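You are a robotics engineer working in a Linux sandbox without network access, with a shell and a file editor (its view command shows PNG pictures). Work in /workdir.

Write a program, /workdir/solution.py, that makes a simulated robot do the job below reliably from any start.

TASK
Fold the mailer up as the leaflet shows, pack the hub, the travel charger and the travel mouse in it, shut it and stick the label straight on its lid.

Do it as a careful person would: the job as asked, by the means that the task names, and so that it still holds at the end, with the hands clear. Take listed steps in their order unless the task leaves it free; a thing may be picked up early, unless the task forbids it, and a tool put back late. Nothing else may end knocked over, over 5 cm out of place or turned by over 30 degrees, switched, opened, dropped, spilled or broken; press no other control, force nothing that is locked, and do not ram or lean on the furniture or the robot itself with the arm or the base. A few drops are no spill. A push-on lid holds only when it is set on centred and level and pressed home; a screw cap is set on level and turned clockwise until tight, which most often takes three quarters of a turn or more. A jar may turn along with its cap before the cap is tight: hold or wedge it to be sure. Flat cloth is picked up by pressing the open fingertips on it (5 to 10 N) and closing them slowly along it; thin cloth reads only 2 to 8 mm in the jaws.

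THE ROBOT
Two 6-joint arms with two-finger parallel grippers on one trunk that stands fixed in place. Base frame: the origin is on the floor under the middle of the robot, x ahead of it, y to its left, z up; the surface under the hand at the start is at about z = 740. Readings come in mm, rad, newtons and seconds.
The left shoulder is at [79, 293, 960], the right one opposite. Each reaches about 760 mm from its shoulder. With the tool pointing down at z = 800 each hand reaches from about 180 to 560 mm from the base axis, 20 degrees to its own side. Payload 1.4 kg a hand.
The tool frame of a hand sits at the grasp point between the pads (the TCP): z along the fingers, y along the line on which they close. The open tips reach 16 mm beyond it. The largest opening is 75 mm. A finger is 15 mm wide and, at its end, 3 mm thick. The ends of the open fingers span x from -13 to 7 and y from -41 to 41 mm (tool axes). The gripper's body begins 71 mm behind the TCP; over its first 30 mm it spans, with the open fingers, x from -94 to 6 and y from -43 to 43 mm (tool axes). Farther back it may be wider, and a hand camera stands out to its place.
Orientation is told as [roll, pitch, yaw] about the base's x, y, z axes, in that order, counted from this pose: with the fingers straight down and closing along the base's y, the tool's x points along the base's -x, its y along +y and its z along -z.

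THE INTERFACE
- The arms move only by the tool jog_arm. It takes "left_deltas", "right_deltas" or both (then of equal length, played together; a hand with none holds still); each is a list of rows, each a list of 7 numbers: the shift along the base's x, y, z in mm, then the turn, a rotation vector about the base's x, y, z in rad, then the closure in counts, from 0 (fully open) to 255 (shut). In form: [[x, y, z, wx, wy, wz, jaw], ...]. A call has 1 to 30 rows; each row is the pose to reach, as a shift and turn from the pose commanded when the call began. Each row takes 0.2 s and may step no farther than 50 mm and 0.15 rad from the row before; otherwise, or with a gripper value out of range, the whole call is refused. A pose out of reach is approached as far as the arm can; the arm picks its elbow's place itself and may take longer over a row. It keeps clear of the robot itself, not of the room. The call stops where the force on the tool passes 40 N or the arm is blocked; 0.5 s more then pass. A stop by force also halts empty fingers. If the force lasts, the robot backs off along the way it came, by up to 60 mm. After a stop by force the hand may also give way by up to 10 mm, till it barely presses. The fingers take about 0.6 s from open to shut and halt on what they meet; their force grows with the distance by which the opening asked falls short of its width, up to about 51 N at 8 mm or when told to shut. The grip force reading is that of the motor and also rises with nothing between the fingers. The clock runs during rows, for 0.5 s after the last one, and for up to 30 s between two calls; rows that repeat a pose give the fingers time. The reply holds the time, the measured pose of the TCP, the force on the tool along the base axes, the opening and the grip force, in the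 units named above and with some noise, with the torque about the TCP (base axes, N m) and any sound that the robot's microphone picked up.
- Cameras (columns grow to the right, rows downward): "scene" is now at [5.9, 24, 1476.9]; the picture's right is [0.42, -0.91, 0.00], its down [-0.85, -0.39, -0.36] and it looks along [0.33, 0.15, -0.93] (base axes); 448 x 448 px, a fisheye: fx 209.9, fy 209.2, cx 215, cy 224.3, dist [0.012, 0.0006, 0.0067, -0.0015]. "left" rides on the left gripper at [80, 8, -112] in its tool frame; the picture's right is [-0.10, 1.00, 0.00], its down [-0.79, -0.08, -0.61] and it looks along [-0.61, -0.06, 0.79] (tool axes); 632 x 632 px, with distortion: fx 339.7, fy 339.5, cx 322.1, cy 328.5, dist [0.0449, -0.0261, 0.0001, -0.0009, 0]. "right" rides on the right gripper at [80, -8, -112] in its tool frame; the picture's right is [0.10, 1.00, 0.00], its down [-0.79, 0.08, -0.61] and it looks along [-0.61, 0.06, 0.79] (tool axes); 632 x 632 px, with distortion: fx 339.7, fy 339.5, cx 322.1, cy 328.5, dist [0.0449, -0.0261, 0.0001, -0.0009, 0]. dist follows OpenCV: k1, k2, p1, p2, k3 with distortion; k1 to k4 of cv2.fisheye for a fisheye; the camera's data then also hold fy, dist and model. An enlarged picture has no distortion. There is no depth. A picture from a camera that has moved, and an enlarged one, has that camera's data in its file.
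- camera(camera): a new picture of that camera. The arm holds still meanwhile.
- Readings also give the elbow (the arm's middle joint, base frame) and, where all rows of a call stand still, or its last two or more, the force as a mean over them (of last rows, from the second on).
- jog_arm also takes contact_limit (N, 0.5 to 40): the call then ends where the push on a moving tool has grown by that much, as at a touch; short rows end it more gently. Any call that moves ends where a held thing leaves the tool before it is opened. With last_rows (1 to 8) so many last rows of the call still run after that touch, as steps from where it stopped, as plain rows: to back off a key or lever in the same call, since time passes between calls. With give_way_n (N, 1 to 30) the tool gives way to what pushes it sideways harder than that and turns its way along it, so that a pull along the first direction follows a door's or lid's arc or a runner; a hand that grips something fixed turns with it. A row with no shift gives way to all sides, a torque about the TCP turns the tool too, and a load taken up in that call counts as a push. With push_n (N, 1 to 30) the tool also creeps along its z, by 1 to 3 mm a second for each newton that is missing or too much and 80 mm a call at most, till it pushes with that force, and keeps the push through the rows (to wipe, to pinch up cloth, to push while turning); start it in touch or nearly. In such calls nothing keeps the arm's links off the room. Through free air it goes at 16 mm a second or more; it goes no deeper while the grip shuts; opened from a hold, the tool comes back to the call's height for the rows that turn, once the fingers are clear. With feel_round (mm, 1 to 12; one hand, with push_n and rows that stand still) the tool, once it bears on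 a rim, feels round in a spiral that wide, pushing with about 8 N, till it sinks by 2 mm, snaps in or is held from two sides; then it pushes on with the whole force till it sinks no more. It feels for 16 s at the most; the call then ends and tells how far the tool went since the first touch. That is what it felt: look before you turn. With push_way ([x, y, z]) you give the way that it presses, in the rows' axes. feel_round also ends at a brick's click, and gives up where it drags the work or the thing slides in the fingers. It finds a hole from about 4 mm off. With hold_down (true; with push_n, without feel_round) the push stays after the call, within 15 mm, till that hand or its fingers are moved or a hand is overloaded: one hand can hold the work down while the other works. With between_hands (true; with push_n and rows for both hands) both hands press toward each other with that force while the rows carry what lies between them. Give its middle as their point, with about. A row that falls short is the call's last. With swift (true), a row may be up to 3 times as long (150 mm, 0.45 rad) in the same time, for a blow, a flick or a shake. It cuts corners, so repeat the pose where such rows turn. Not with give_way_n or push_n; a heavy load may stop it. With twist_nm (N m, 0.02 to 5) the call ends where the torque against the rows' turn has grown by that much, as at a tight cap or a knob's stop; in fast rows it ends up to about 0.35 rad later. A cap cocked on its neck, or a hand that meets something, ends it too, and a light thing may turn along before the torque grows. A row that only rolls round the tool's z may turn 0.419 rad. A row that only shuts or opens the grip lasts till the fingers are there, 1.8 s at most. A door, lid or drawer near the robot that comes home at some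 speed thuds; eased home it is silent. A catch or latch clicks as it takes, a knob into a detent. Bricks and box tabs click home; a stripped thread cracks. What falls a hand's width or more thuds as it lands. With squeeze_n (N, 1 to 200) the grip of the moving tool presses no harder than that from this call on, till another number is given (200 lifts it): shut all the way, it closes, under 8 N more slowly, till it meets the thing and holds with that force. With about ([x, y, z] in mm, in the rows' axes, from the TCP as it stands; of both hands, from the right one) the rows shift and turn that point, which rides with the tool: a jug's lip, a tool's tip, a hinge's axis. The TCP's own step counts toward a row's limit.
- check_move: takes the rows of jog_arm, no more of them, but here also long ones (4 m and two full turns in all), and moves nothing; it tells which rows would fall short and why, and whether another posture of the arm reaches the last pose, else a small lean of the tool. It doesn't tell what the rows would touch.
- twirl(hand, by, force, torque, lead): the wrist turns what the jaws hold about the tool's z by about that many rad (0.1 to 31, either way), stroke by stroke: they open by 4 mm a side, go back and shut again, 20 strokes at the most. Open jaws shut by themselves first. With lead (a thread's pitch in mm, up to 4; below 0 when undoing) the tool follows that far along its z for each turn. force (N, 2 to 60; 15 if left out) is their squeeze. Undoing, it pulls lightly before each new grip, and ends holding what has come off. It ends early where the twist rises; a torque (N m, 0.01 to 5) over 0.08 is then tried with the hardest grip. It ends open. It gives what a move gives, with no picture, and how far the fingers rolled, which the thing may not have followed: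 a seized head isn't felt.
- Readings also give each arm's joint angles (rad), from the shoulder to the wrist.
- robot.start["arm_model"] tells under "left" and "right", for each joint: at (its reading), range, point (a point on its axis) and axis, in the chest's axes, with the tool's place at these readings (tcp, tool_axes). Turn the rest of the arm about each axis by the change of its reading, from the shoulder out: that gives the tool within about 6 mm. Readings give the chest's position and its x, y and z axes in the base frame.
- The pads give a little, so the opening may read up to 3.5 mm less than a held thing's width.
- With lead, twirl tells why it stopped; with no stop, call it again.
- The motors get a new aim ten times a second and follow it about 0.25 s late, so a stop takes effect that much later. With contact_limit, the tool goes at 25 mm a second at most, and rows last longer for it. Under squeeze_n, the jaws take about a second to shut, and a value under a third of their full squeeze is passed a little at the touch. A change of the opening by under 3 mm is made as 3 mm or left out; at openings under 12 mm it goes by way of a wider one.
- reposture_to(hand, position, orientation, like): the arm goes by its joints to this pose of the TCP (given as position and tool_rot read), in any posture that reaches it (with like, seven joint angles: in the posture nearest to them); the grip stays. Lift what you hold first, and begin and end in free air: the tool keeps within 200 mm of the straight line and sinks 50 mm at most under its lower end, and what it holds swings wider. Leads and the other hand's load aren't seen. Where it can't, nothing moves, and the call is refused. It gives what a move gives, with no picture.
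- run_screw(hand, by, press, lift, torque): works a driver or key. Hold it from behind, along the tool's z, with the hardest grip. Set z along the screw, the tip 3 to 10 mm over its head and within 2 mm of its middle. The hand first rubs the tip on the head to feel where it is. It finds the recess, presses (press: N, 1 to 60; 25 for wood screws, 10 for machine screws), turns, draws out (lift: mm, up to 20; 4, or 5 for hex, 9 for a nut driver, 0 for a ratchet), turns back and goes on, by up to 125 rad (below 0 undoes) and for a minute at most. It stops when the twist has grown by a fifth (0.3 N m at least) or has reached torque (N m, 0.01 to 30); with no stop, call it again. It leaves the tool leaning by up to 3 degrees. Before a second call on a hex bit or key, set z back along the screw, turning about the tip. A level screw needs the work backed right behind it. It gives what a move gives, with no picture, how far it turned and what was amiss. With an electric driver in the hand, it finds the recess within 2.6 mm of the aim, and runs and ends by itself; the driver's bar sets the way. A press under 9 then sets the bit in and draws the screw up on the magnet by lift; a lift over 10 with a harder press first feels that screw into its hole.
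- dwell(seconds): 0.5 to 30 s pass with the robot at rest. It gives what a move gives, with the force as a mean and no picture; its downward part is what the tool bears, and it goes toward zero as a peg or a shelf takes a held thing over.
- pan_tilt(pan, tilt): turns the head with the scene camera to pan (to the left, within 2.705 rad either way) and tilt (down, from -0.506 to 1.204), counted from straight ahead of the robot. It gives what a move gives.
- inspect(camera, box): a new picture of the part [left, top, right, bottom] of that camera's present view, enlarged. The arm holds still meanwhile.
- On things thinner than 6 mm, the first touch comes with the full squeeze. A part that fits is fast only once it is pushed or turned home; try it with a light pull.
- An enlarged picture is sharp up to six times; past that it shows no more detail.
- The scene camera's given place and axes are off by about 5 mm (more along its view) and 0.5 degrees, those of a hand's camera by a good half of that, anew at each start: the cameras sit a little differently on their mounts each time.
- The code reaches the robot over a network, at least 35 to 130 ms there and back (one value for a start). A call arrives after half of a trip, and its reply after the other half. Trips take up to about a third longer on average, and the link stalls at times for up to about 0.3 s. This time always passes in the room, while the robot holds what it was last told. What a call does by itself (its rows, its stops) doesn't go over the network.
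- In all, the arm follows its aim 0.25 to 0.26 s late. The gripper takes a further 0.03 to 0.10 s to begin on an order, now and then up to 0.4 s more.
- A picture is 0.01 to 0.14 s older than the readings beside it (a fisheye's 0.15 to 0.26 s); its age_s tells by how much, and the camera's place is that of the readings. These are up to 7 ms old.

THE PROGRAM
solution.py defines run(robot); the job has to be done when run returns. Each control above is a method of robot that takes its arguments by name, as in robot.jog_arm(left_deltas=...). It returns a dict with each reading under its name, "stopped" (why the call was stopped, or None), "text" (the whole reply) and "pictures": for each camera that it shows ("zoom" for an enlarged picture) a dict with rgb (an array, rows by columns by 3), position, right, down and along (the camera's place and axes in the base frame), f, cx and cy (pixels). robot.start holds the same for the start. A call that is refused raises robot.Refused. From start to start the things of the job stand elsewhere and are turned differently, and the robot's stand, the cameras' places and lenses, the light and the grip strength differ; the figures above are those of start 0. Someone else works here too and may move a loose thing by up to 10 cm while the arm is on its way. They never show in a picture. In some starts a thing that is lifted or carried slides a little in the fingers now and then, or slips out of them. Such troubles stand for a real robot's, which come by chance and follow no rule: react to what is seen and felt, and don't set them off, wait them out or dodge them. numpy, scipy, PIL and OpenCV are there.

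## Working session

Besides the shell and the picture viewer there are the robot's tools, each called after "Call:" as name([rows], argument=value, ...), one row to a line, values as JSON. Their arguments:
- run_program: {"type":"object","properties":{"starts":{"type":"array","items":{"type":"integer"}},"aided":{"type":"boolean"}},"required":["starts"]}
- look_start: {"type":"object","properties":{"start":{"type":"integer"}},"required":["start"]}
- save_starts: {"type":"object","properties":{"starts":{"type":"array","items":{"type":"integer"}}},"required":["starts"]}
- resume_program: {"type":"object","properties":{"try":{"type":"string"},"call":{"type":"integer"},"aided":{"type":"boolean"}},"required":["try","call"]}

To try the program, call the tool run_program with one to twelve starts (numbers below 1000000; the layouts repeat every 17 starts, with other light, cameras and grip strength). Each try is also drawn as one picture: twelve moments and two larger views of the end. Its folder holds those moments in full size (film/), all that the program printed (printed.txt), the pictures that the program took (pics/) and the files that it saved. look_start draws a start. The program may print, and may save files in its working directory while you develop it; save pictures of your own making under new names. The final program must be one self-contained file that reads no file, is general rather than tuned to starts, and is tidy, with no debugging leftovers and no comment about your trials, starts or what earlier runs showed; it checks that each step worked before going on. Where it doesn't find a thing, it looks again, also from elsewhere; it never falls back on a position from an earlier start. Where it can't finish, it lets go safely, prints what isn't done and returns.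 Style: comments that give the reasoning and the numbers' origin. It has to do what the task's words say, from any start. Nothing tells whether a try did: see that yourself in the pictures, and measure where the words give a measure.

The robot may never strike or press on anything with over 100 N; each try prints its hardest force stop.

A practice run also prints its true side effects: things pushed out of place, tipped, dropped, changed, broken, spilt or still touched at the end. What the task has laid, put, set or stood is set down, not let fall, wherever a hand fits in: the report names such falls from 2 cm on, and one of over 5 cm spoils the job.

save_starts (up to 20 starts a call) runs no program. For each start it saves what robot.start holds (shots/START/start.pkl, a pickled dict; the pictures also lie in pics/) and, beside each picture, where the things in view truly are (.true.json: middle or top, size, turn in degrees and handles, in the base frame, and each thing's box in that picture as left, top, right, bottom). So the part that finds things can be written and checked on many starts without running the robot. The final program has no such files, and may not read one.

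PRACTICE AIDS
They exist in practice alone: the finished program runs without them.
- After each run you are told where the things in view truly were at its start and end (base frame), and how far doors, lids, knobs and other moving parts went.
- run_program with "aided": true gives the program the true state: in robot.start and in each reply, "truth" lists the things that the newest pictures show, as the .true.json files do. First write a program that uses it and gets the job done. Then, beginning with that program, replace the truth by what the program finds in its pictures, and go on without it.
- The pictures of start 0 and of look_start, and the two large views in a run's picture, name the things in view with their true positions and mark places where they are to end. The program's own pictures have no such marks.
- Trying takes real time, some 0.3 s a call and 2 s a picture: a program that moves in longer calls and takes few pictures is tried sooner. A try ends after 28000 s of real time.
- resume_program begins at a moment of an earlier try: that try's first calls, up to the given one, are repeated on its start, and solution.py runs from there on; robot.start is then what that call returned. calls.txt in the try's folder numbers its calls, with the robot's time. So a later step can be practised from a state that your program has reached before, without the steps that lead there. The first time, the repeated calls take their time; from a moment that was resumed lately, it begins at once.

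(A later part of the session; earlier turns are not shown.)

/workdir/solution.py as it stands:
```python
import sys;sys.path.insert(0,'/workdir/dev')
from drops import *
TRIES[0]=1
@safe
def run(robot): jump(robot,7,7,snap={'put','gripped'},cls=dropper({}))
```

```bash
cd /workdir && ls src dev && wc -l src/*.py
```

```text
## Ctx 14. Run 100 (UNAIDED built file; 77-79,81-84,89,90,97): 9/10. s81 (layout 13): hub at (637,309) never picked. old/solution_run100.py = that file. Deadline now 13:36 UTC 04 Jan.
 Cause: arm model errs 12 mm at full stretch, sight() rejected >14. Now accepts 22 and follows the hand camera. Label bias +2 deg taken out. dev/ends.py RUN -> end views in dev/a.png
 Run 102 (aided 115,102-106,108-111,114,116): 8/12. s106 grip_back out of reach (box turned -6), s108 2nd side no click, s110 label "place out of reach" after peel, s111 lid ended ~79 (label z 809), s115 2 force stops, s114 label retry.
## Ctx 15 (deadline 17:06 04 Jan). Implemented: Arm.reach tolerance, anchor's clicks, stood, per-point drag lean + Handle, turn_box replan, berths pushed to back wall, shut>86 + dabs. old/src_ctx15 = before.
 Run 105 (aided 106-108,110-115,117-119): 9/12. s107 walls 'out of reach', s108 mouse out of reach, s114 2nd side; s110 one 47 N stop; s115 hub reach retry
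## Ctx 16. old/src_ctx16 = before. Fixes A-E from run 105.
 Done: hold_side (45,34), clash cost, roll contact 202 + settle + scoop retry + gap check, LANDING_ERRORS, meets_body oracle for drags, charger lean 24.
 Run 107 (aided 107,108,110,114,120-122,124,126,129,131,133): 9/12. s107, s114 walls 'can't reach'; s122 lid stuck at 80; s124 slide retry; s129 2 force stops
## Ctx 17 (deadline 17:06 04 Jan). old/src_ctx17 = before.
dev:
__pycache__
a.png
aid.py
b.png
build.py
cal.pkl
drops.py
dry.py
ed.py
edge.py
ends.py
gaps.py
geo.py
goods.py
harness.py
kin.py
l.sh
label_lay.txt
label_pick.txt
latch2.txt
lay.py
logs.sh
maps.py
meet.pkl
meet2.pkl
model.py
mont.py
o1.txt
o2.txt
opt.py
oracle.py
p1.py
p2.py
rch.py
rect.py
show.sh
square.txt
stub.py
t1.py
t10.py
t11.py
t12.py
t13.py
t14.py
t15.py
t16.py
t17.py
t18.py
t19.py
t2.py
t20.py
t21.py
t22.py
t23.py
t24.py
t25.py
t26.py
t27.py
t28.py
t29.py
t3.py
t30.py
t31.py
t32.py
t33.py
t34.py
t35.py
t36.py
t37.py
t38.py
t4.py
t40.py
t41.py
t42.py
t43.py
t44.py
t5.py
t50.py
t51.py
t52.py
t6.py
t60.py
t61.py
t62.py
t63.py
t64.py
t65.py
t66.py
t7.py
t70.py
t71.py
t72.py
t73.py
t74.py
t75.py
t76.py
t8.py
t80.py
t81.pkl
t81.py
t82.py
t83.py
t9.py
tab.py
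vis.py
why.py
zones.py

src:
a_base.py
b_card.py
c_arm.py
d_blank.py
d_sight.py
e_bench.py
e_move.py
e_pack.py
f_fold.py
g_shut.py
h_label.py
i_job.py
   176 src/a_base.py
    79 src/b_card.py
   304 src/c_arm.py
   128 src/d_blank.py
   196 src/d_sight.py
   232 src/e_bench.py
   300 src/e_move.py
   246 src/e_pack.py
   400 src/f_fold.py
   182 src/g_shut.py
   176 src/h_label.py
   116 src/i_job.py
  2535 total
```

```bash
cd /workdir && cat src/e_pack.py
```

```text
# ---------------------------------------------------------------- the goods

# For each thing: the hand that packs it, that hand's lean along it and roll about it, its heading in the
# box, and the places where it passes the rim, lands and is pushed to. Lean and roll keep the hand off the
# upright lid. The tuck flap needs 8 mm inside the front wall, and there are only 12 behind hub and charger
# and 15 behind the mouse; so these are pushed up against the back wall, with a few mm to spare for errors.
Berth = namedtuple("Berth", "side lean roll heading entry landing place")
BERTHS = {
    "hub": Berth(LEFT, 22, 18, -90, (12, -26), (32, -42), (33, -42)),
    "travel charger": Berth(RIGHT, 24, 0, 0, (-14, -40), (-26, -43), (-6, -43)),
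    "travel mouse": Berth(LEFT, 32, 0, 0, (0, 42), (0, 46), (10, 46))}
LANDING_ERRORS = np.array([(0, 0, 0), (-8, 0, 6), (-8, 0, -6), (8, 0, 0)])     # of a thing that is put aside
GRIP_HEIGHT = 3.0                   # of the fingers' lowest corner over what a thing lies on


def grasp(name, place, lean, skew=0.0, roll=0.0):
    """The pose of a hand that holds a thing across its width, leant along it and rolled about it."""
    height = GRIP_HEIGHT + 6 * sin(lean) + (LOOKS[name][1] + 16) / 2 * abs(sin(roll))
    return on_table(*place) @ pose([0, 0, height], about(UP, skew) @ about([1, 0, 0], roll) @ hand(0, lean))


def above(target):
    """From here the hand's camera sees a thing between the open fingers."""
    return pose(25 * UP) @ target @ pose([0, 0, -45])


class Packer(Mover):
    """Taking the goods up and setting them down."""

    def __init__(self, robot):
        super().__init__(robot)
        self.filled_without = {}        # for each thing, how much of the tray was filled before it went in
        self.fallen = set()             # the things that may stand on a narrow face

    def obstacles(self, name):
        """The map of heights round a thing, with the tray and its upright lid once they stand."""
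        tray = LID_Z * patch(placed(self.place, rectangle(-62, 62, -109, 109)))
        lid = 220.0 * patch(placed(self.place, rectangle(40, 62, -144, 144)))
        return np.maximum(self.heights_but(name), np.maximum(tray, lid) * bool(self.folds))

    def choose_grasp(self, name, place, packing):
        """(cost, arm, the thing's place with the heading that the hand takes, lean, skew, roll)."""
        heights, best = self.obstacles(name), (np.inf,)
        if packing:
            ways = [(0, BERTHS[name].side, BERTHS[name].lean, 0, 0)]
        else:
            # Far things can only be taken askew or rolled; they then turn as the jaws shut.
            skews = (0, 20, -20, 35, -35) if name == "hub" else (0, 15, -15)
            rolls = (0,) if name == "travel mouse" else (0, 10, -10)        # a raised finger slips off its dome
            ways = sorted((abs(lean - 20) / 5 + abs(skew) / 2 + abs(roll) + 60 * (side != BERTHS[name].side),
                           side, lean, skew, roll)
                          for side in SIDES for lean in (0, 20, 40) for skew in skews for roll in rolls)
        for cost, side, *way in ways:
            for flip in (0, 180) if cost < best[0] else ():
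                arm, turned = self.arms[side], place + [0, 0, flip]
                target = grasp(name, turned, *way)
                total = cost + 25 * (hindrance(arm, target, LOOKS[name][1] + 4, heights)
                                     + hindrance(arm, above(target), FULL_OPENING, heights))
                if total < best[0]:
                    best = (total, arm, turned, *way)
        return best

    def sight(self, arm, name):
        """Look at a thing with the hand's camera and correct its place. Returns False if it has been moved away."""
        picture, place = self.look_from(arm), self.things[name]
        ground = table_colour(picture, footprint(name, place, 22 + LOOKS[name][2] * 0.8))
        spots = place[:2] + np.mgrid[-24:25:4, -24:25:4].reshape(2, -1).T
        finds = [find_thing(picture, ground, look, spots, HAND_LENIENCE)
                 for look in (looks(name) if name in self.fallen else [LOOKS[name]])]
        score, found = max(finds, key=lambda find: find[0])
        trace(self, "sight", picture, name, score, None if found is None else found - place)
        if score < LIKELY or np.linalg.norm(found[:2] - place[:2]) > 22:
            return False
        # A small difference may come from the slanted view, so the head's view still counts for a third. A large
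        # one is the error of an arm at full stretch, which its own camera shares, so that is followed.
        off = np.r_[found[:2] - place[:2], wrap(found[2] - place[2], 180)]
        self.things[name] = place + off - np.clip(0.35 * off, -2, 2)
        return True

    def holds(self, arm, name):
        return abs(arm.gap - LOOKS[name][1]) < 8 or arm.laden and name in self.fallen

    def pick(self, name, packing):
        """Take a thing up. Returns the hand and its lean."""
        cost, *choice = self.choose_grasp(name, self.things[name], packing)
        self.expect(cost < np.inf, f"the {name} is out of reach")
        arm, place, lean, skew, roll = choice
        view = above(grasp(name, place, lean, skew, roll))
        joints = arm.posture(view)
        self.rise(arm)
        self.play({arm: arm.swing(arm.solve(pose(35 * UP) @ view, joints)[0], FULL_OPENING)})
        plan = arm.swing(joints)
        self.play({arm: plan + plan[-1:] * 2})
        self.settle(arm)
        if not self.sight(arm, name):
            raise Lost(place)
        place = np.r_[self.things[name][:2], place[2] + wrap(self.things[name][2] - place[2], 180)]
        target, opening = grasp(name, place, lean, skew, roll), min(FULL_OPENING, LOOKS[name][1] + 18 + abs(skew) / 2)
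        # Of the 9 mm that each finger has to spare, 4 are given up to keep off a near neighbour.
        room = distances(self.obstacles(name))[cells(carry(target, np.outer(SIDES, [0, opening / 2, 0])))].clip(4, 16)
        target = target @ pose([0, (room[0] - room[1]) / 3, 0])
        self.move(arm, [pose(30 * UP) @ target], 70, opening=opening)
        if self.lower(arm, target):
            self.move(arm, [target] * 6, opening=0, squeeze_n=25)
            trace(self, "gripped", arm)
            if self.holds(arm, name):
                self.move(arm, [pose(12 * UP) @ target, pose(25 * UP) @ target @ pose([0, 0, -25])], 70)
            if self.holds(arm, name):
                return arm, lean
        self.release(arm, opening, pose(35 * UP) @ target, above(target))
        raise Lost(place)

    def lower(self, arm, target):
        """Go down the last bit to a pose. Returns False where the thing, slid in the fingers, lands early."""
        for height in (7, 0):
            self.move(arm, [pose(height * UP) @ target], 40)
            if arm.tip[2, 3] - arm.aim[2, 3] > 6:
                self.move(arm, [arm.tip], 40)
                return False
        return True

    def release(self, arm, opening, *away):
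        self.move(arm, [arm.aim] * 3, opening=min(opening, FULL_OPENING), squeeze_n=200)
        self.move(arm, away, 100)

    def regain(self, name, near):
        """Find a thing that was lost near a place. Narrow faces are sought only there, as much else looks like them."""
        spots = self.spots[1][np.linalg.norm(self.spots[1] - near, axis=1) < 130]
        picture = self.look(grid(near[0] + np.array([-190, 190]), near[1] + np.array([-190, 190]), TABLE_Z))
        finds = [find_thing(picture, self.ground, look, spots) for look in looks(name)]
        trace(self, "note", "edge", picture, *finds)
        # From aslant the outlines can be much alike; in doubt, the jaws will tell.
        if any(score > max(LIKELY, 0.8 * finds[0][0]) for score, _ in finds[1:]):
            self.fallen.add(name)
            self.things[name] = max(finds, key=lambda find: find[0])[1]
        else:
            self.fallen.discard(name)
            self.seek(name)

    def set_aside(self, name, needed):
        """Have a thing lie flat outside the cells needed, turned so that it can be taken for packing."""
        for _ in range(5):
            place = self.things[name]
            if not (name in self.fallen or np.any(needed & patch(footprint(name, place)))
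                    or self.choose_grasp(name, place, True)[0] >= 30):
                return
            try:
                arm, lean = self.pick(name, False)
                place = self.things[name] = self.free_spot(name, arm, lean, needed)
                self.put_down(arm, name, lean)
            except Lost as lost:
                self.withdraw()
                self.regain(name, lost.place)
                continue
            self.seek(name)
            if np.linalg.norm(self.things[name][:2] - place[:2]) < 15 and arm.side == BERTHS[name].side:
                return

    def put_down(self, arm, name, lean):
        """Set a held thing on its place. One held on edge is tilted well past the 27 degrees at which it goes over."""
        on_edge, heights = arm.gap < LOOKS[name][1] - 8, self.obstacles(name)
        target = min((grasp(name, self.things[name], lean, 0, roll) for roll in ((45, -45) if on_edge else (0,))),
                     key=lambda target: hindrance(arm, target, FULL_OPENING, heights))
        self.bring(arm, target)
        self.move(arm, [pose(14 * UP) @ target], 70)
        self.lower(arm, target)
        self.release(arm, LOOKS[name][1] + 16, target @ pose([0, 0, -70]) if on_edge else pose(30 * UP) @ target)
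        trace(self, "put", arm)
        self.fallen.discard(name)

    def bring(self, arm, target):
        """Carry a thing to above a pose, no higher than what stands on the way asks for."""
        low = [arm.tip_at(step[0])[:3, 3] for step in arm.swing(arm.posture(pose(45 * UP) @ target))]
        height = max(45, 5 + cv2.dilate(self.heights, disc(50))[cells(low[2:-2] or low)].max())
        self.rise(arm, height=height + GRIP_HEIGHT)
        self.play({arm: arm.swing(arm.solve(pose(height * UP) @ target, arm.posture(pose(45 * UP) @ target))[0])})

    def free_spot(self, name, arm, lean, needed):
        packer, heights = self.arms[BERTHS[name].side], self.obstacles(name)
        spots = self.spots[0][::5]
        out = spots - packer.points[0, :2]
        places = np.concatenate([np.c_[spots, bearing(out.T) + turned] for turned in (0, 40, -40)])
        corners = placed(places, edge_points(footprint(name, (0, 0, 0)), 20)[0])
        room = np.min([distances(needed)[cells(corners)] - 12, distances(heights)[cells(corners)] - 30,
                       corners[..., 0] - self.edge - 25], axis=(0, 2))
        cost = np.linalg.norm(places[:, :2] - self.things[name][:2], axis=1) + 20 * np.maximum(0, -room)
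        reach = np.linalg.norm(places[:, :2] - arm.points[0, :2], axis=1)
        for place in places[np.argsort(cost + 1000 * (reach > 530))]:
            target = grasp(name, place, lean)
            if all(self.choose_grasp(name, place + off, True)[0] == 0 for off in LANDING_ERRORS) and not any(
                    hindrance(arm, at, FULL_OPENING, heights) for at in (target, pose(45 * UP) @ target)):
                return place
        raise Stuck(f"there is no room to put the {name} aside")

    def filled(self):
        """The area of what isn't card in the box, as far as the head sees over the front wall."""
        self.park(*self.arms.values())
        self.survey("lid")
        points = carry(self.box, grid(np.arange(-34, 51, 2), np.arange(-88, 89, 2), 19))
        picture = self.look(points)
        return 4 * np.sum(picture.sample(brownness(picture, self.ground), points) <= 0)

    def stow(self, name):
        """Bring a thing in over the side wall and set it on the tray's floor."""
        berth = BERTHS[name]

        def at(x, y, z):
            tilted = pose([x, y, CARD + z + LOOKS[name][1] / 2 * sin(berth.roll)],
                          about(UP, berth.heading) @ about([1, 0, 0], berth.roll))
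            return self.box @ tilted @ invert(on_table(0, 0, 0)) @ grasp(name, (0, 0, 0), berth.lean)
        arm, _ = self.pick(name, True)
        self.bring(arm, at(0, arm.side * 230, -CARD))
        self.survey("lid")
        over, entry, home = at(-20, berth.entry[1], 70), at(*berth.entry, 62), at(*berth.place, 0)
        self.move(arm, [at(0, arm.side * 200, 70), at(-20, arm.side * 150, 70), over, entry], 120)
        self.settle(arm)
        trace(self, "over", arm)
        if not self.holds(arm, name):
            raise Lost(arm.tip[:3, 3])
        self.move(arm, [at(*berth.entry, 40), at(*berth.landing, 26), at(*berth.landing, 14)], 40)
        self.lower(arm, blend(at(*berth.landing, 0), home, 0.5))
        self.move(arm, [pose((arm.aim - home)[:3, 3] * UP) @ home], 30)
        trace(self, "down", arm)
        self.release(arm, arm.gap + 9, at(*berth.place, 26), entry, pose(20 * UP) @ over)
        self.stand_by(arm)

    def pack(self, name):
        """Get a thing into the tray; if it is lost on the way, find it again."""
        near = None
        for _ in range(6):
            # The least that shows of a thing is the charger's 2000 square mm.
            if (area := self.filled()) > self.filled_without.setdefault(name, area) + 900:
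                del self.things[name]
                return
            if near is not None:
                self.regain(name, near)
            self.set_aside(name, patch(placed(self.place, rectangle(-110, 110, -170, 170))))
            try:
                self.stow(name)
                near = self.place[:2]
            except Lost as lost:
                self.withdraw()
                near = lost.place
        raise Stuck(f"the {name} doesn't get into the box")
```

```bash
cd /workdir && cp solution.py dev/last_probe.py && python dev/build.py && wc solution.py && cat src/i_job.py && cat dev/drops.py && cat dev/stub.py && cat dev/harness.py
```

```text
/workdir/solution.py 2485 lines; 0 long; unused: ['run']
  2485  17795 136047 solution.py
# ---------------------------------------------------------------- the job

# Where the mailer lies for each part of the work.
Stations = namedtuple("Stations", "opening walls first_side second_side rest")


class Job(Labeller):
    """The steps in their order."""

    def __init__(self, robot):
        super().__init__(robot)
        self.stations = None
        self.prise_side = None          # the hand that opens the blank
        self.wall_side = None           # the hand that raises the front and back walls
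        self.first = None               # the side wall that is folded first

    def look_round(self):
        self.gauge()
        trace(self, "gauged")
        self.measure_edge()
        self.chart()

    def plan(self):
        """Choose a place for each step, and the hands that work in it. Returns the points that the hands pass."""
        # Each step is planned with the grip by which the mailer is then taken to the next one's place.
        def walls(side, first):
            return lambda job: (job.raise_walls(side), job.grip_back(job.arms[-first], job.place))

        def first_side(first):
            return lambda job: (job.first_side(first, job.place), job.grip_front(job.arms[first], job.place))

        def second_side(job):
            job.second_side(-self.first, job.place)
            job.grip_front(job.arms[RIGHT], job.place)

        def lid(job):
            job.fold_flaps(job.place)
            job.tuck_in()
        brink = np.array([(max(self.edge + FLOOR_X - OVERHANG, NEAREST), y, 0) for y in range(-150, 131, 10)])
        ways = {side: self.station(lambda job: job.prise(side), OUTLINE, self.place, brink) for side in (RIGHT, LEFT)}
        # Under the plate, each mm more of lever that a hand can get counts much.
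        self.prise_side = min(ways, key=lambda side: ways[side].cost - 40 * self.lever(self.arms[-side])[0])
        choices = [ways[self.prise_side]]
        ways = {(side, first): self.station(walls(side, first), OUTLINE, choices[0].place)
                for side in SIDES for first in SIDES}
        sides = {first: min((RIGHT, LEFT), key=lambda side: ways[side, first].cost) for first in SIDES}
        then = {first: self.station(first_side(first), WALLS_SHAPE, ways[sides[first], first].place) for first in SIDES}
        self.first = min(SIDES, key=lambda first: ways[sides[first], first].cost + then[first].cost)
        self.wall_side = sides[self.first]
        choices += [ways[self.wall_side, self.first], then[self.first]]
        for step in (second_side, lid):
            choices.append(self.station(step, BOX_SHAPE, choices[-1].place))
        trace(self, "note", self.wall_side, self.first, *((np.round(c.cost), c.place) for c in choices))
        self.expect(all(choice.cost < np.inf for choice in choices), "there is no room to fold the mailer")
        self.stations = Stations(*(choice.place for choice in choices))
        return np.vstack([choice.points for choice in choices])

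    def make_room(self):
        """Put aside the goods that lie where the hands or the mailer will pass."""
        points, needed = self.plan(), np.zeros_like(patch(OUTLINE))
        needed[cells(points[points[:, 2] < TABLE_Z + GOODS_HEIGHT + 15])] = 1
        flat = [self.place, *self.route(self.place, self.stations.opening), self.stations.walls]
        for way, shape in ((flat, OUTLINE), (self.stations[1:], WALLS_SHAPE)):
            for start, goal in zip(way, way[1:]):
                for place in np.linspace(start, start + shift(start, goal), 8):
                    needed |= patch(placed(place, shape))
        for name in GOODS[::-1]:
            self.set_aside(name, cv2.dilate(needed, disc(16)))
        self.park(*self.arms.values())
        self.find_blank()

    def open_blank(self):
        """Give the back crease a first bend, so that pressing on one half of the blank lifts the other."""
        self.slide(self.stations.opening, [6, 12, 3])
        self.prise(self.prise_side)
        self.park(*self.arms.values())
        self.locate()

    def stand_walls(self):
        if "front" not in self.folds:
            self.slide(self.stations.walls, [8, 10, 3])
        self.raise_walls(self.wall_side)

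    def bring_to_rest(self):
        """Move the tray to where it is packed and shut, while it is still light."""
        if np.any(abs(shift(self.place, self.stations.rest)) > [12, 20, 5]):
            self.grip_front(self.arms[RIGHT], self.stations.rest)
            self.let_go(self.arms[RIGHT])

    def steps(self):
        return [
            ("finding the things", self.look_round),
            ("making room", self.make_room),
            ("opening the blank", self.open_blank),
            ("the front and back walls", self.stand_walls),
            ("the first side wall", lambda: self.first_side(self.first, self.stations.first_side)),
            ("the second side wall", lambda: self.second_side(-self.first, self.stations.second_side)),
            ("moving the tray", self.bring_to_rest),
            *((f"packing the {name}", lambda name=name: self.pack(name)) for name in GOODS),
            ("the lid's flaps", lambda: self.fold_flaps(self.stations.rest)),
            ("shutting the lid", lambda: self.shut(self.stations.rest)),
            ("the label", self.stick_label)]


def run(robot):
    job = Job(robot)
    steps = job.steps()
    for done, (_, step) in enumerate(steps):
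        try:
            job.insist(step)
        except (Stuck, robot.Refused) as trouble:
            with suppress(Stuck, robot.Refused):
                job.withdraw()
            print(f"Stopped, as {trouble}. Not done: {', '.join(name for name, _ in steps[done:])}.")
            return
    print("The mailer is folded, packed, shut and labelled.")
"""dev only: practise the recovery by letting go of a thing at a chosen place of its way (box frame |y| below a value)"""
from aid import *
def dropper(plan):
    plan=dict(plan)
    class J(Job):
        def stow(self,name):
            self.now=name;return super().stow(name)
        def filled(self):
            a=super().filled();B=invert(self.box)@self.M
            log('   filled',a,*[f"{t['name'][-5:]} {carry(B,t['centre']).round()} h{wrap(t['yaw']+(t['name']!='hub')*90-self.place[2],180):.0f} t{t['tilt']}" for t in self.robot.truth or [] if t['name'] in GOODS]);return a
        def play(self,plans,**o):
            n=getattr(self,'now',None)
            for arm,p in plans.items():
                if arm.laden and plan.get(n):
                    k=[i for i,s in enumerate(p) if arm.side*carry(invert(self.box),arm.tip_at(s[0])[:3,3])[1]<plan[n][0]]
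                    if k:
                        plan[n]=plan[n][1:];log('   DROP',n)
                        super().play({arm:p[:k[0]]+[(*p[k[0]][:2],75)]*3});self.move(arm,[arm.aim]*3,opening=0)
                        raise Lost(arm.tip[:3,3])
            return super().play(plans,**o)
    return J
import sys;sys.path.insert(0,'/workdir/dev')
from aid import *
TRIES[0]=3
@safe
def run(robot): go(robot,snap={'tipped'})
"""dev only: loads src/*.py, adds checkpoints + logging"""
import glob,os,pickle,time,sys
for f in sorted(glob.glob('/workdir/src/*.py')): exec(compile(open(f).read(),f,'exec'))
np.set_printoptions(precision=1,suppress=True,linewidth=200)
SH={'front wall':'F','back wall':'B','lid':'lid','tuck flap':'tuck','left front ear':'LFe','right front ear':'RFe','left back ear':'LBe','right back ear':'RBe','left outer wall':'Lo','left wall top':'Lt','left inner wall':'Li','right outer wall':'Ro','right wall top':'Rt','right inner wall':'Ri','left lid wing':'Lw','right lid wing':'Rw'}
def log(*a):
    with open('log.txt','a') as f: print(*a,file=f)
class Counted:
    def __init__(s,r,n): s._r=r;s.n=n;s.Refused=r.Refused;s.start=r.start;s.truth=r.start.get('truth');s.t=r.start.get('t');s.calls=[]
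    def __getattr__(s,k):
        def f(**kw):
            r=getattr(s._r,k)(**kw);s.n+=1;s.truth=r.get('truth',s.truth);s.t=r.get('t',s.t)
            for l in r['text'].split('\n'):
                if k=='check_move': continue
                if 'of reach' in l or 'so far' not in l and ('sound' in l or 'heard' in l or 'stop' in l or 'short' in l): log('   #',s.n,l)
            return r
        return f
def truth(job):
    o=[]
    for t in job.robot.truth or []:
        n=t['name']
        if n=='mailer': o.insert(0,'box %d,%d,%d'%tuple(t['centre'])+f" h{wrap(t['yaw']+90):.0f}"+(f" TILT {t['tilt']}" if t['tilt'] else ''))
        elif 'now' in t and n[7:] in SH and abs(t['now'])>.9: o.append(f"{SH[n[7:]]}={t['now']:.0f}")
    if not any(x.startswith('B=') for x in o):
        for t in job.robot.truth or []:
            if t['name'].endswith('back ear') and job.place is not None:
                a=np.array(t['axis'])*(1 if 'left' in t['name'] else -1)@job.box[:3,:3];o.append(f'B~{np.degrees(np.arctan2(a[2],a[0])):.0f}');break
    if not any(x.startswith('F=') for x in o):
        for t in job.robot.truth or []:
            if t['name'].endswith('front ear') and job.place is not None:
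                a=np.array(t['axis'])*(1 if 'left' in t['name'] else -1)@job.box[:3,:3];o.append(f'F~{np.degrees(np.arctan2(-a[2],a[0])):.0f}');break
    return ' '.join(o[:1]+sorted(o[1:]))
def state(job,tag,*arms):
    o=f'[{job.robot.n}] {tag}: '+truth(job)
    for a in arms:
        B=invert(job.box)
        o+=f' | {a.name[0]} off {(B@a.tip)[:3,3]-(B@a.aim)[:3,3]} F {a.force.round().astype(int)} g{a.gap}'
    log(o)
def snap(job,tag,w=230,c=(20,0,20),hands=()):
    p=job.look(carry(job.box,np.array(c)+[[0,w,0],[0,-w,0]]));keep(job,p,tag);tr=list(job.robot.truth or [])
    for s in hands:
        keep(job,job.look_from(job.arms[s]),tag+'_'+job.arms[s].name[0]);tr+=[t for t in job.robot.truth or [] if t['name'] not in [x['name'] for x in tr]]
    job.robot.truth=tr
    state(job,tag);return p
def keep(job,p,tag):
    os.makedirs('snaps',exist_ok=True);n=f'snaps/{job.robot.n:04d}_{tag}'
    cv2.imwrite(n+'.png',p.rgb[...,::-1])
    pickle.dump(dict(data={k:v for k,v in p.data.items() if k!='rgb'},frame=p.frame,truth=job.robot.truth,place=job.place,folds=dict(getattr(job,'folds',{})),arms={s:dict(joints=a.joints,slack=a.slack,errors=a.errors,gap=a.gap,goal=a.goal) for s,a in job.arms.items()}),open(n+'.pkl','wb'))
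def ck(job,tag):
    job.rest();r=job.robot;job.robot=None;C=job.__class__;job.__class__=Job
    os.makedirs('/workdir/ck',exist_ok=True)
    key='%s_%s_%s'%(job.reply['t'],job.reply['left_position'],job.reply['right_position'])
    pickle.dump((job,r.n),open(f'/workdir/ck/{os.path.basename(os.getcwd())}_{r.n}_t{job.reply["t"]}.pkl','wb'));job.robot=r;job.__class__=C
    log('CHECKPOINT',tag,os.path.basename(os.getcwd()),r.n)
JOB=[]
def begin(robot,cls):
    r=begin_(robot,cls);JOB[:]=[r[0]];return r
def begin_(robot,cls):
    if robot.start.get('t',1)==0: return cls(Counted(robot,0)),True
    st=os.path.basename(os.getcwd()).split('_')[1]
    c=sorted(glob.glob(f'/workdir/ck/*_{st}_*.pkl'),key=lambda f:(abs(float(f.split('_t')[-1][:-4])-robot.start['t']),-os.path.getmtime(f)))
    job,n=pickle.load(open(c[0],'rb'));job.__class__=cls;job.robot=Counted(robot,n);log('RESUMED',c[0],robot.start['t']);job.note(robot.start)
    for a in job.arms.values(): a.give=.35;a.low[2]=STRETCHED
    job.__dict__.setdefault('filled_without',{});job.__dict__.setdefault('fallen',set())
    if type(getattr(job,'stations',None)) is tuple: job.stations=Stations(*job.stations)
    return job,False

def tipzoom(job,a,tag,pt=(0,0,0),w=50):
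    p=Picture(job.robot.start['pictures'][a.name]) if a.name in job.robot.start.get('pictures',{}) else Picture(pickle.load(open('/workdir/shots/0/start.pkl','rb'))['pictures'][a.name])
    u,v=p.pixels(pt,a.camera_seat())
    keep(job,Picture(job.robot.inspect(camera=a.name,box=[int(u-w),int(v-w),int(u+w),int(v+w)])['pictures']['zoom'],a.tip@a.camera_seat()),tag)

def ang(job,name):
    for t in job.robot.truth or []:
        if t['name']=='mailer '+name: return t['now']
    return float('nan')
def tplace(job):
    for t in job.robot.truth or []:
        if t['name']=='mailer': return np.array([*t['centre'][:2],wrap(t['yaw']+90)])+getattr(job,'off',np.array([4,-5.4,-.4]))

def safe(f):
    def run(robot):
        try: f(robot)
        except Exception as e:
            import traceback
            log('EXC',repr(e),[(os.path.basename(x.filename)[:3],x.lineno) for x in traceback.extract_tb(e.__traceback__)][1:])
            if JOB: snap(JOB[0],'exc',hands=SIDES);state(JOB[0],'exc',*JOB[0].arms.values());log([(invert(JOB[0].box)@a.tip)[:3,3] for a in JOB[0].arms.values()])
    return run

def zoomat(job,a,tag,pt,w=50):
    """zoom of a hand camera at a point of the mailer's frame"""
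    p=Picture(pickle.load(open('/workdir/shots/1/start.pkl','rb'))['pictures'][a.name],a.tip@a.camera_seat())
    u,v=np.clip(p.pixels(carry(job.box,pt)),w,632-w)
    keep(job,Picture(job.robot.inspect(camera=a.name,box=[int(u-w),int(v-w),int(u+w),int(v+w)])['pictures']['zoom'],p.frame),tag)
def fine(job,side='left'):
    a=[ang(job,side+n) for n in(' outer wall',' wall top',' inner wall')];c=np.cumsum(a)
    log('   fine',a,'tab y %.1f z %.1f'%(FLOOR_Y+[57,7,58]@cos(c),1.4+[57,7,58]@sin(c)))
def thing(job,name):
    for t in job.robot.truth or []:
        if t['name']==name: return np.array([*t['centre'][:2],t['yaw']])+getattr(job,'off',np.array([4,-5.4,-.4]))
def tlog(job,*names):
    log('   ',*[f"{t['name']} {t['centre']} yaw {t['yaw']} tilt {t['tilt']} z{t['foot_top_z']};" for t in job.robot.truth or [] if t['name'] in names])

SNAP=set();TRIES=[2]
def fmt(a):
    if isinstance(a,(float,np.floating)): return f'{a:.2f}'
    if isinstance(a,(tuple,list)): return '('+','.join(map(fmt,a))+')'
    return str(a)
def pn(n): return n if isinstance(n,str) else ('L' if n[1]>0 else 'R')+n[0]
def mine(job,t):
    """a true place in the program's frame"""
    M=getattr(job,'M',np.eye(4));p=carry(M,t['centre'])
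    return np.r_[p[:2],t['yaw']+bearing(M[:3,0])+(t['name']!='hub')*90]
def align(job):
    m=[t for t in job.robot.truth or [] if t['name']=='mailer']
    if m: job.M=job.box@invert(on_table(*m[0]['centre'][:2],m[0]['yaw']+90))
def err(job,name,place):
    for t in job.robot.truth or []:
        if t['name']==name and place is not None:
            e=place-mine(job,t);e[2]=wrap(e[2],180);return f'err{e}'
    return 'err?'
def trace(job,tag,*args):
    if "play" in job.__dict__: return
    arms=[a for a in args if isinstance(a,Arm)];pics=[a for a in args if isinstance(a,Picture)];rest=[a for a in args if not isinstance(a,(Arm,Picture))]
    for p in pics: keep(job,p,tag.replace(' ','_'))
    n=job.robot.n
    if tag=='gauged': return align(job)
    if tag=='seek': return log(f'[{n}] seek',args[0],fmt(args[1]),err(job,args[0],args[1][1]))
    if tag=='sight': return log(f'[{n}] sight',*map(fmt,rest),err(job,rest[0],None if rest[2] is None else job.things[rest[0]]+rest[2]))
    if tag=='survey': return log(f'[{n}] survey',job.place,err(job,'mailer',job.place),fmt(rest[1]),*[f'{pn(k)}:{job.folds[k]:.0f}' for k in rest[0]],'|',truth(job))
    if tag in('label','slip'):
        T={t['name']:t for t in job.robot.truth or []};e=''
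        if 'label' in T and 'mailer' in T: m,l=T['mailer'],T['label'];e=f"true {about(UP,-m['yaw']-90)@(np.array(l['centre'])-m['centre'])} {wrap(l['yaw']-m['yaw'])}"
        return log(f'[{n}] label',*map(fmt,rest),e)
    if tag in('lag','dragged','note'): return log(f'[{n}]',tag,*map(fmt,rest))
    if tag in SNAP or tag=='trouble' or '*' in SNAP:
        tr=[]
        for nm,p in [('',job.look(carry(job.box,np.array([20,0,20])+[[0,260,0],[0,-260,0]])))]:
            keep(job,p,tag.replace(' ','_'));tr=list(job.robot.truth or [])
        for a in arms:
            keep(job,job.look_from(a),tag.replace(' ','_')+'_'+a.name[0]);tr+=[t for t in job.robot.truth or [] if t['name'] not in [x['name'] for x in tr]]
        job.robot.truth=tr
    state(job,' '.join([tag]+list(map(fmt,rest))),*arms)
def go(robot,upto=99,snap=(),cls=None):
    SNAP.clear();SNAP.update(snap)
    j,fresh=begin(robot,cls or Job)
    for i,(n,f) in enumerate(j.steps()):
        if getattr(j,'stage',0)<=i<=upto:
            log(f'--- {i} {n} [{j.robot.n}] t={j.robot.t}');(j.insist(f,TRIES[0]) if i>0 else f());j.stage=i+1;ck(j,n)
    return j
def jump(robot,stage,upto=99,snap=(),cls=None):
    """go on from a moment that is no checkpoint (hands clear)"""
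    SNAP.clear();SNAP.update(snap);j,_=begin(robot,cls or Job)
    for a in j.arms.values(): a.goal=a.joints.copy();a.opening=a.gap;j.anchor(a)
    for i,(n,f) in enumerate(j.steps()):
        if stage<=i<=upto:
            log(f'--- {i} {n} [{j.robot.n}] t={j.robot.t}');j.insist(f,TRIES[0]);j.stage=i+1;ck(j,n)
```

```bash
cd /workdir && cp solution.py old/solution_ctx19a.py && cp -r src old/src_ctx19
```

```text
(no output)
```

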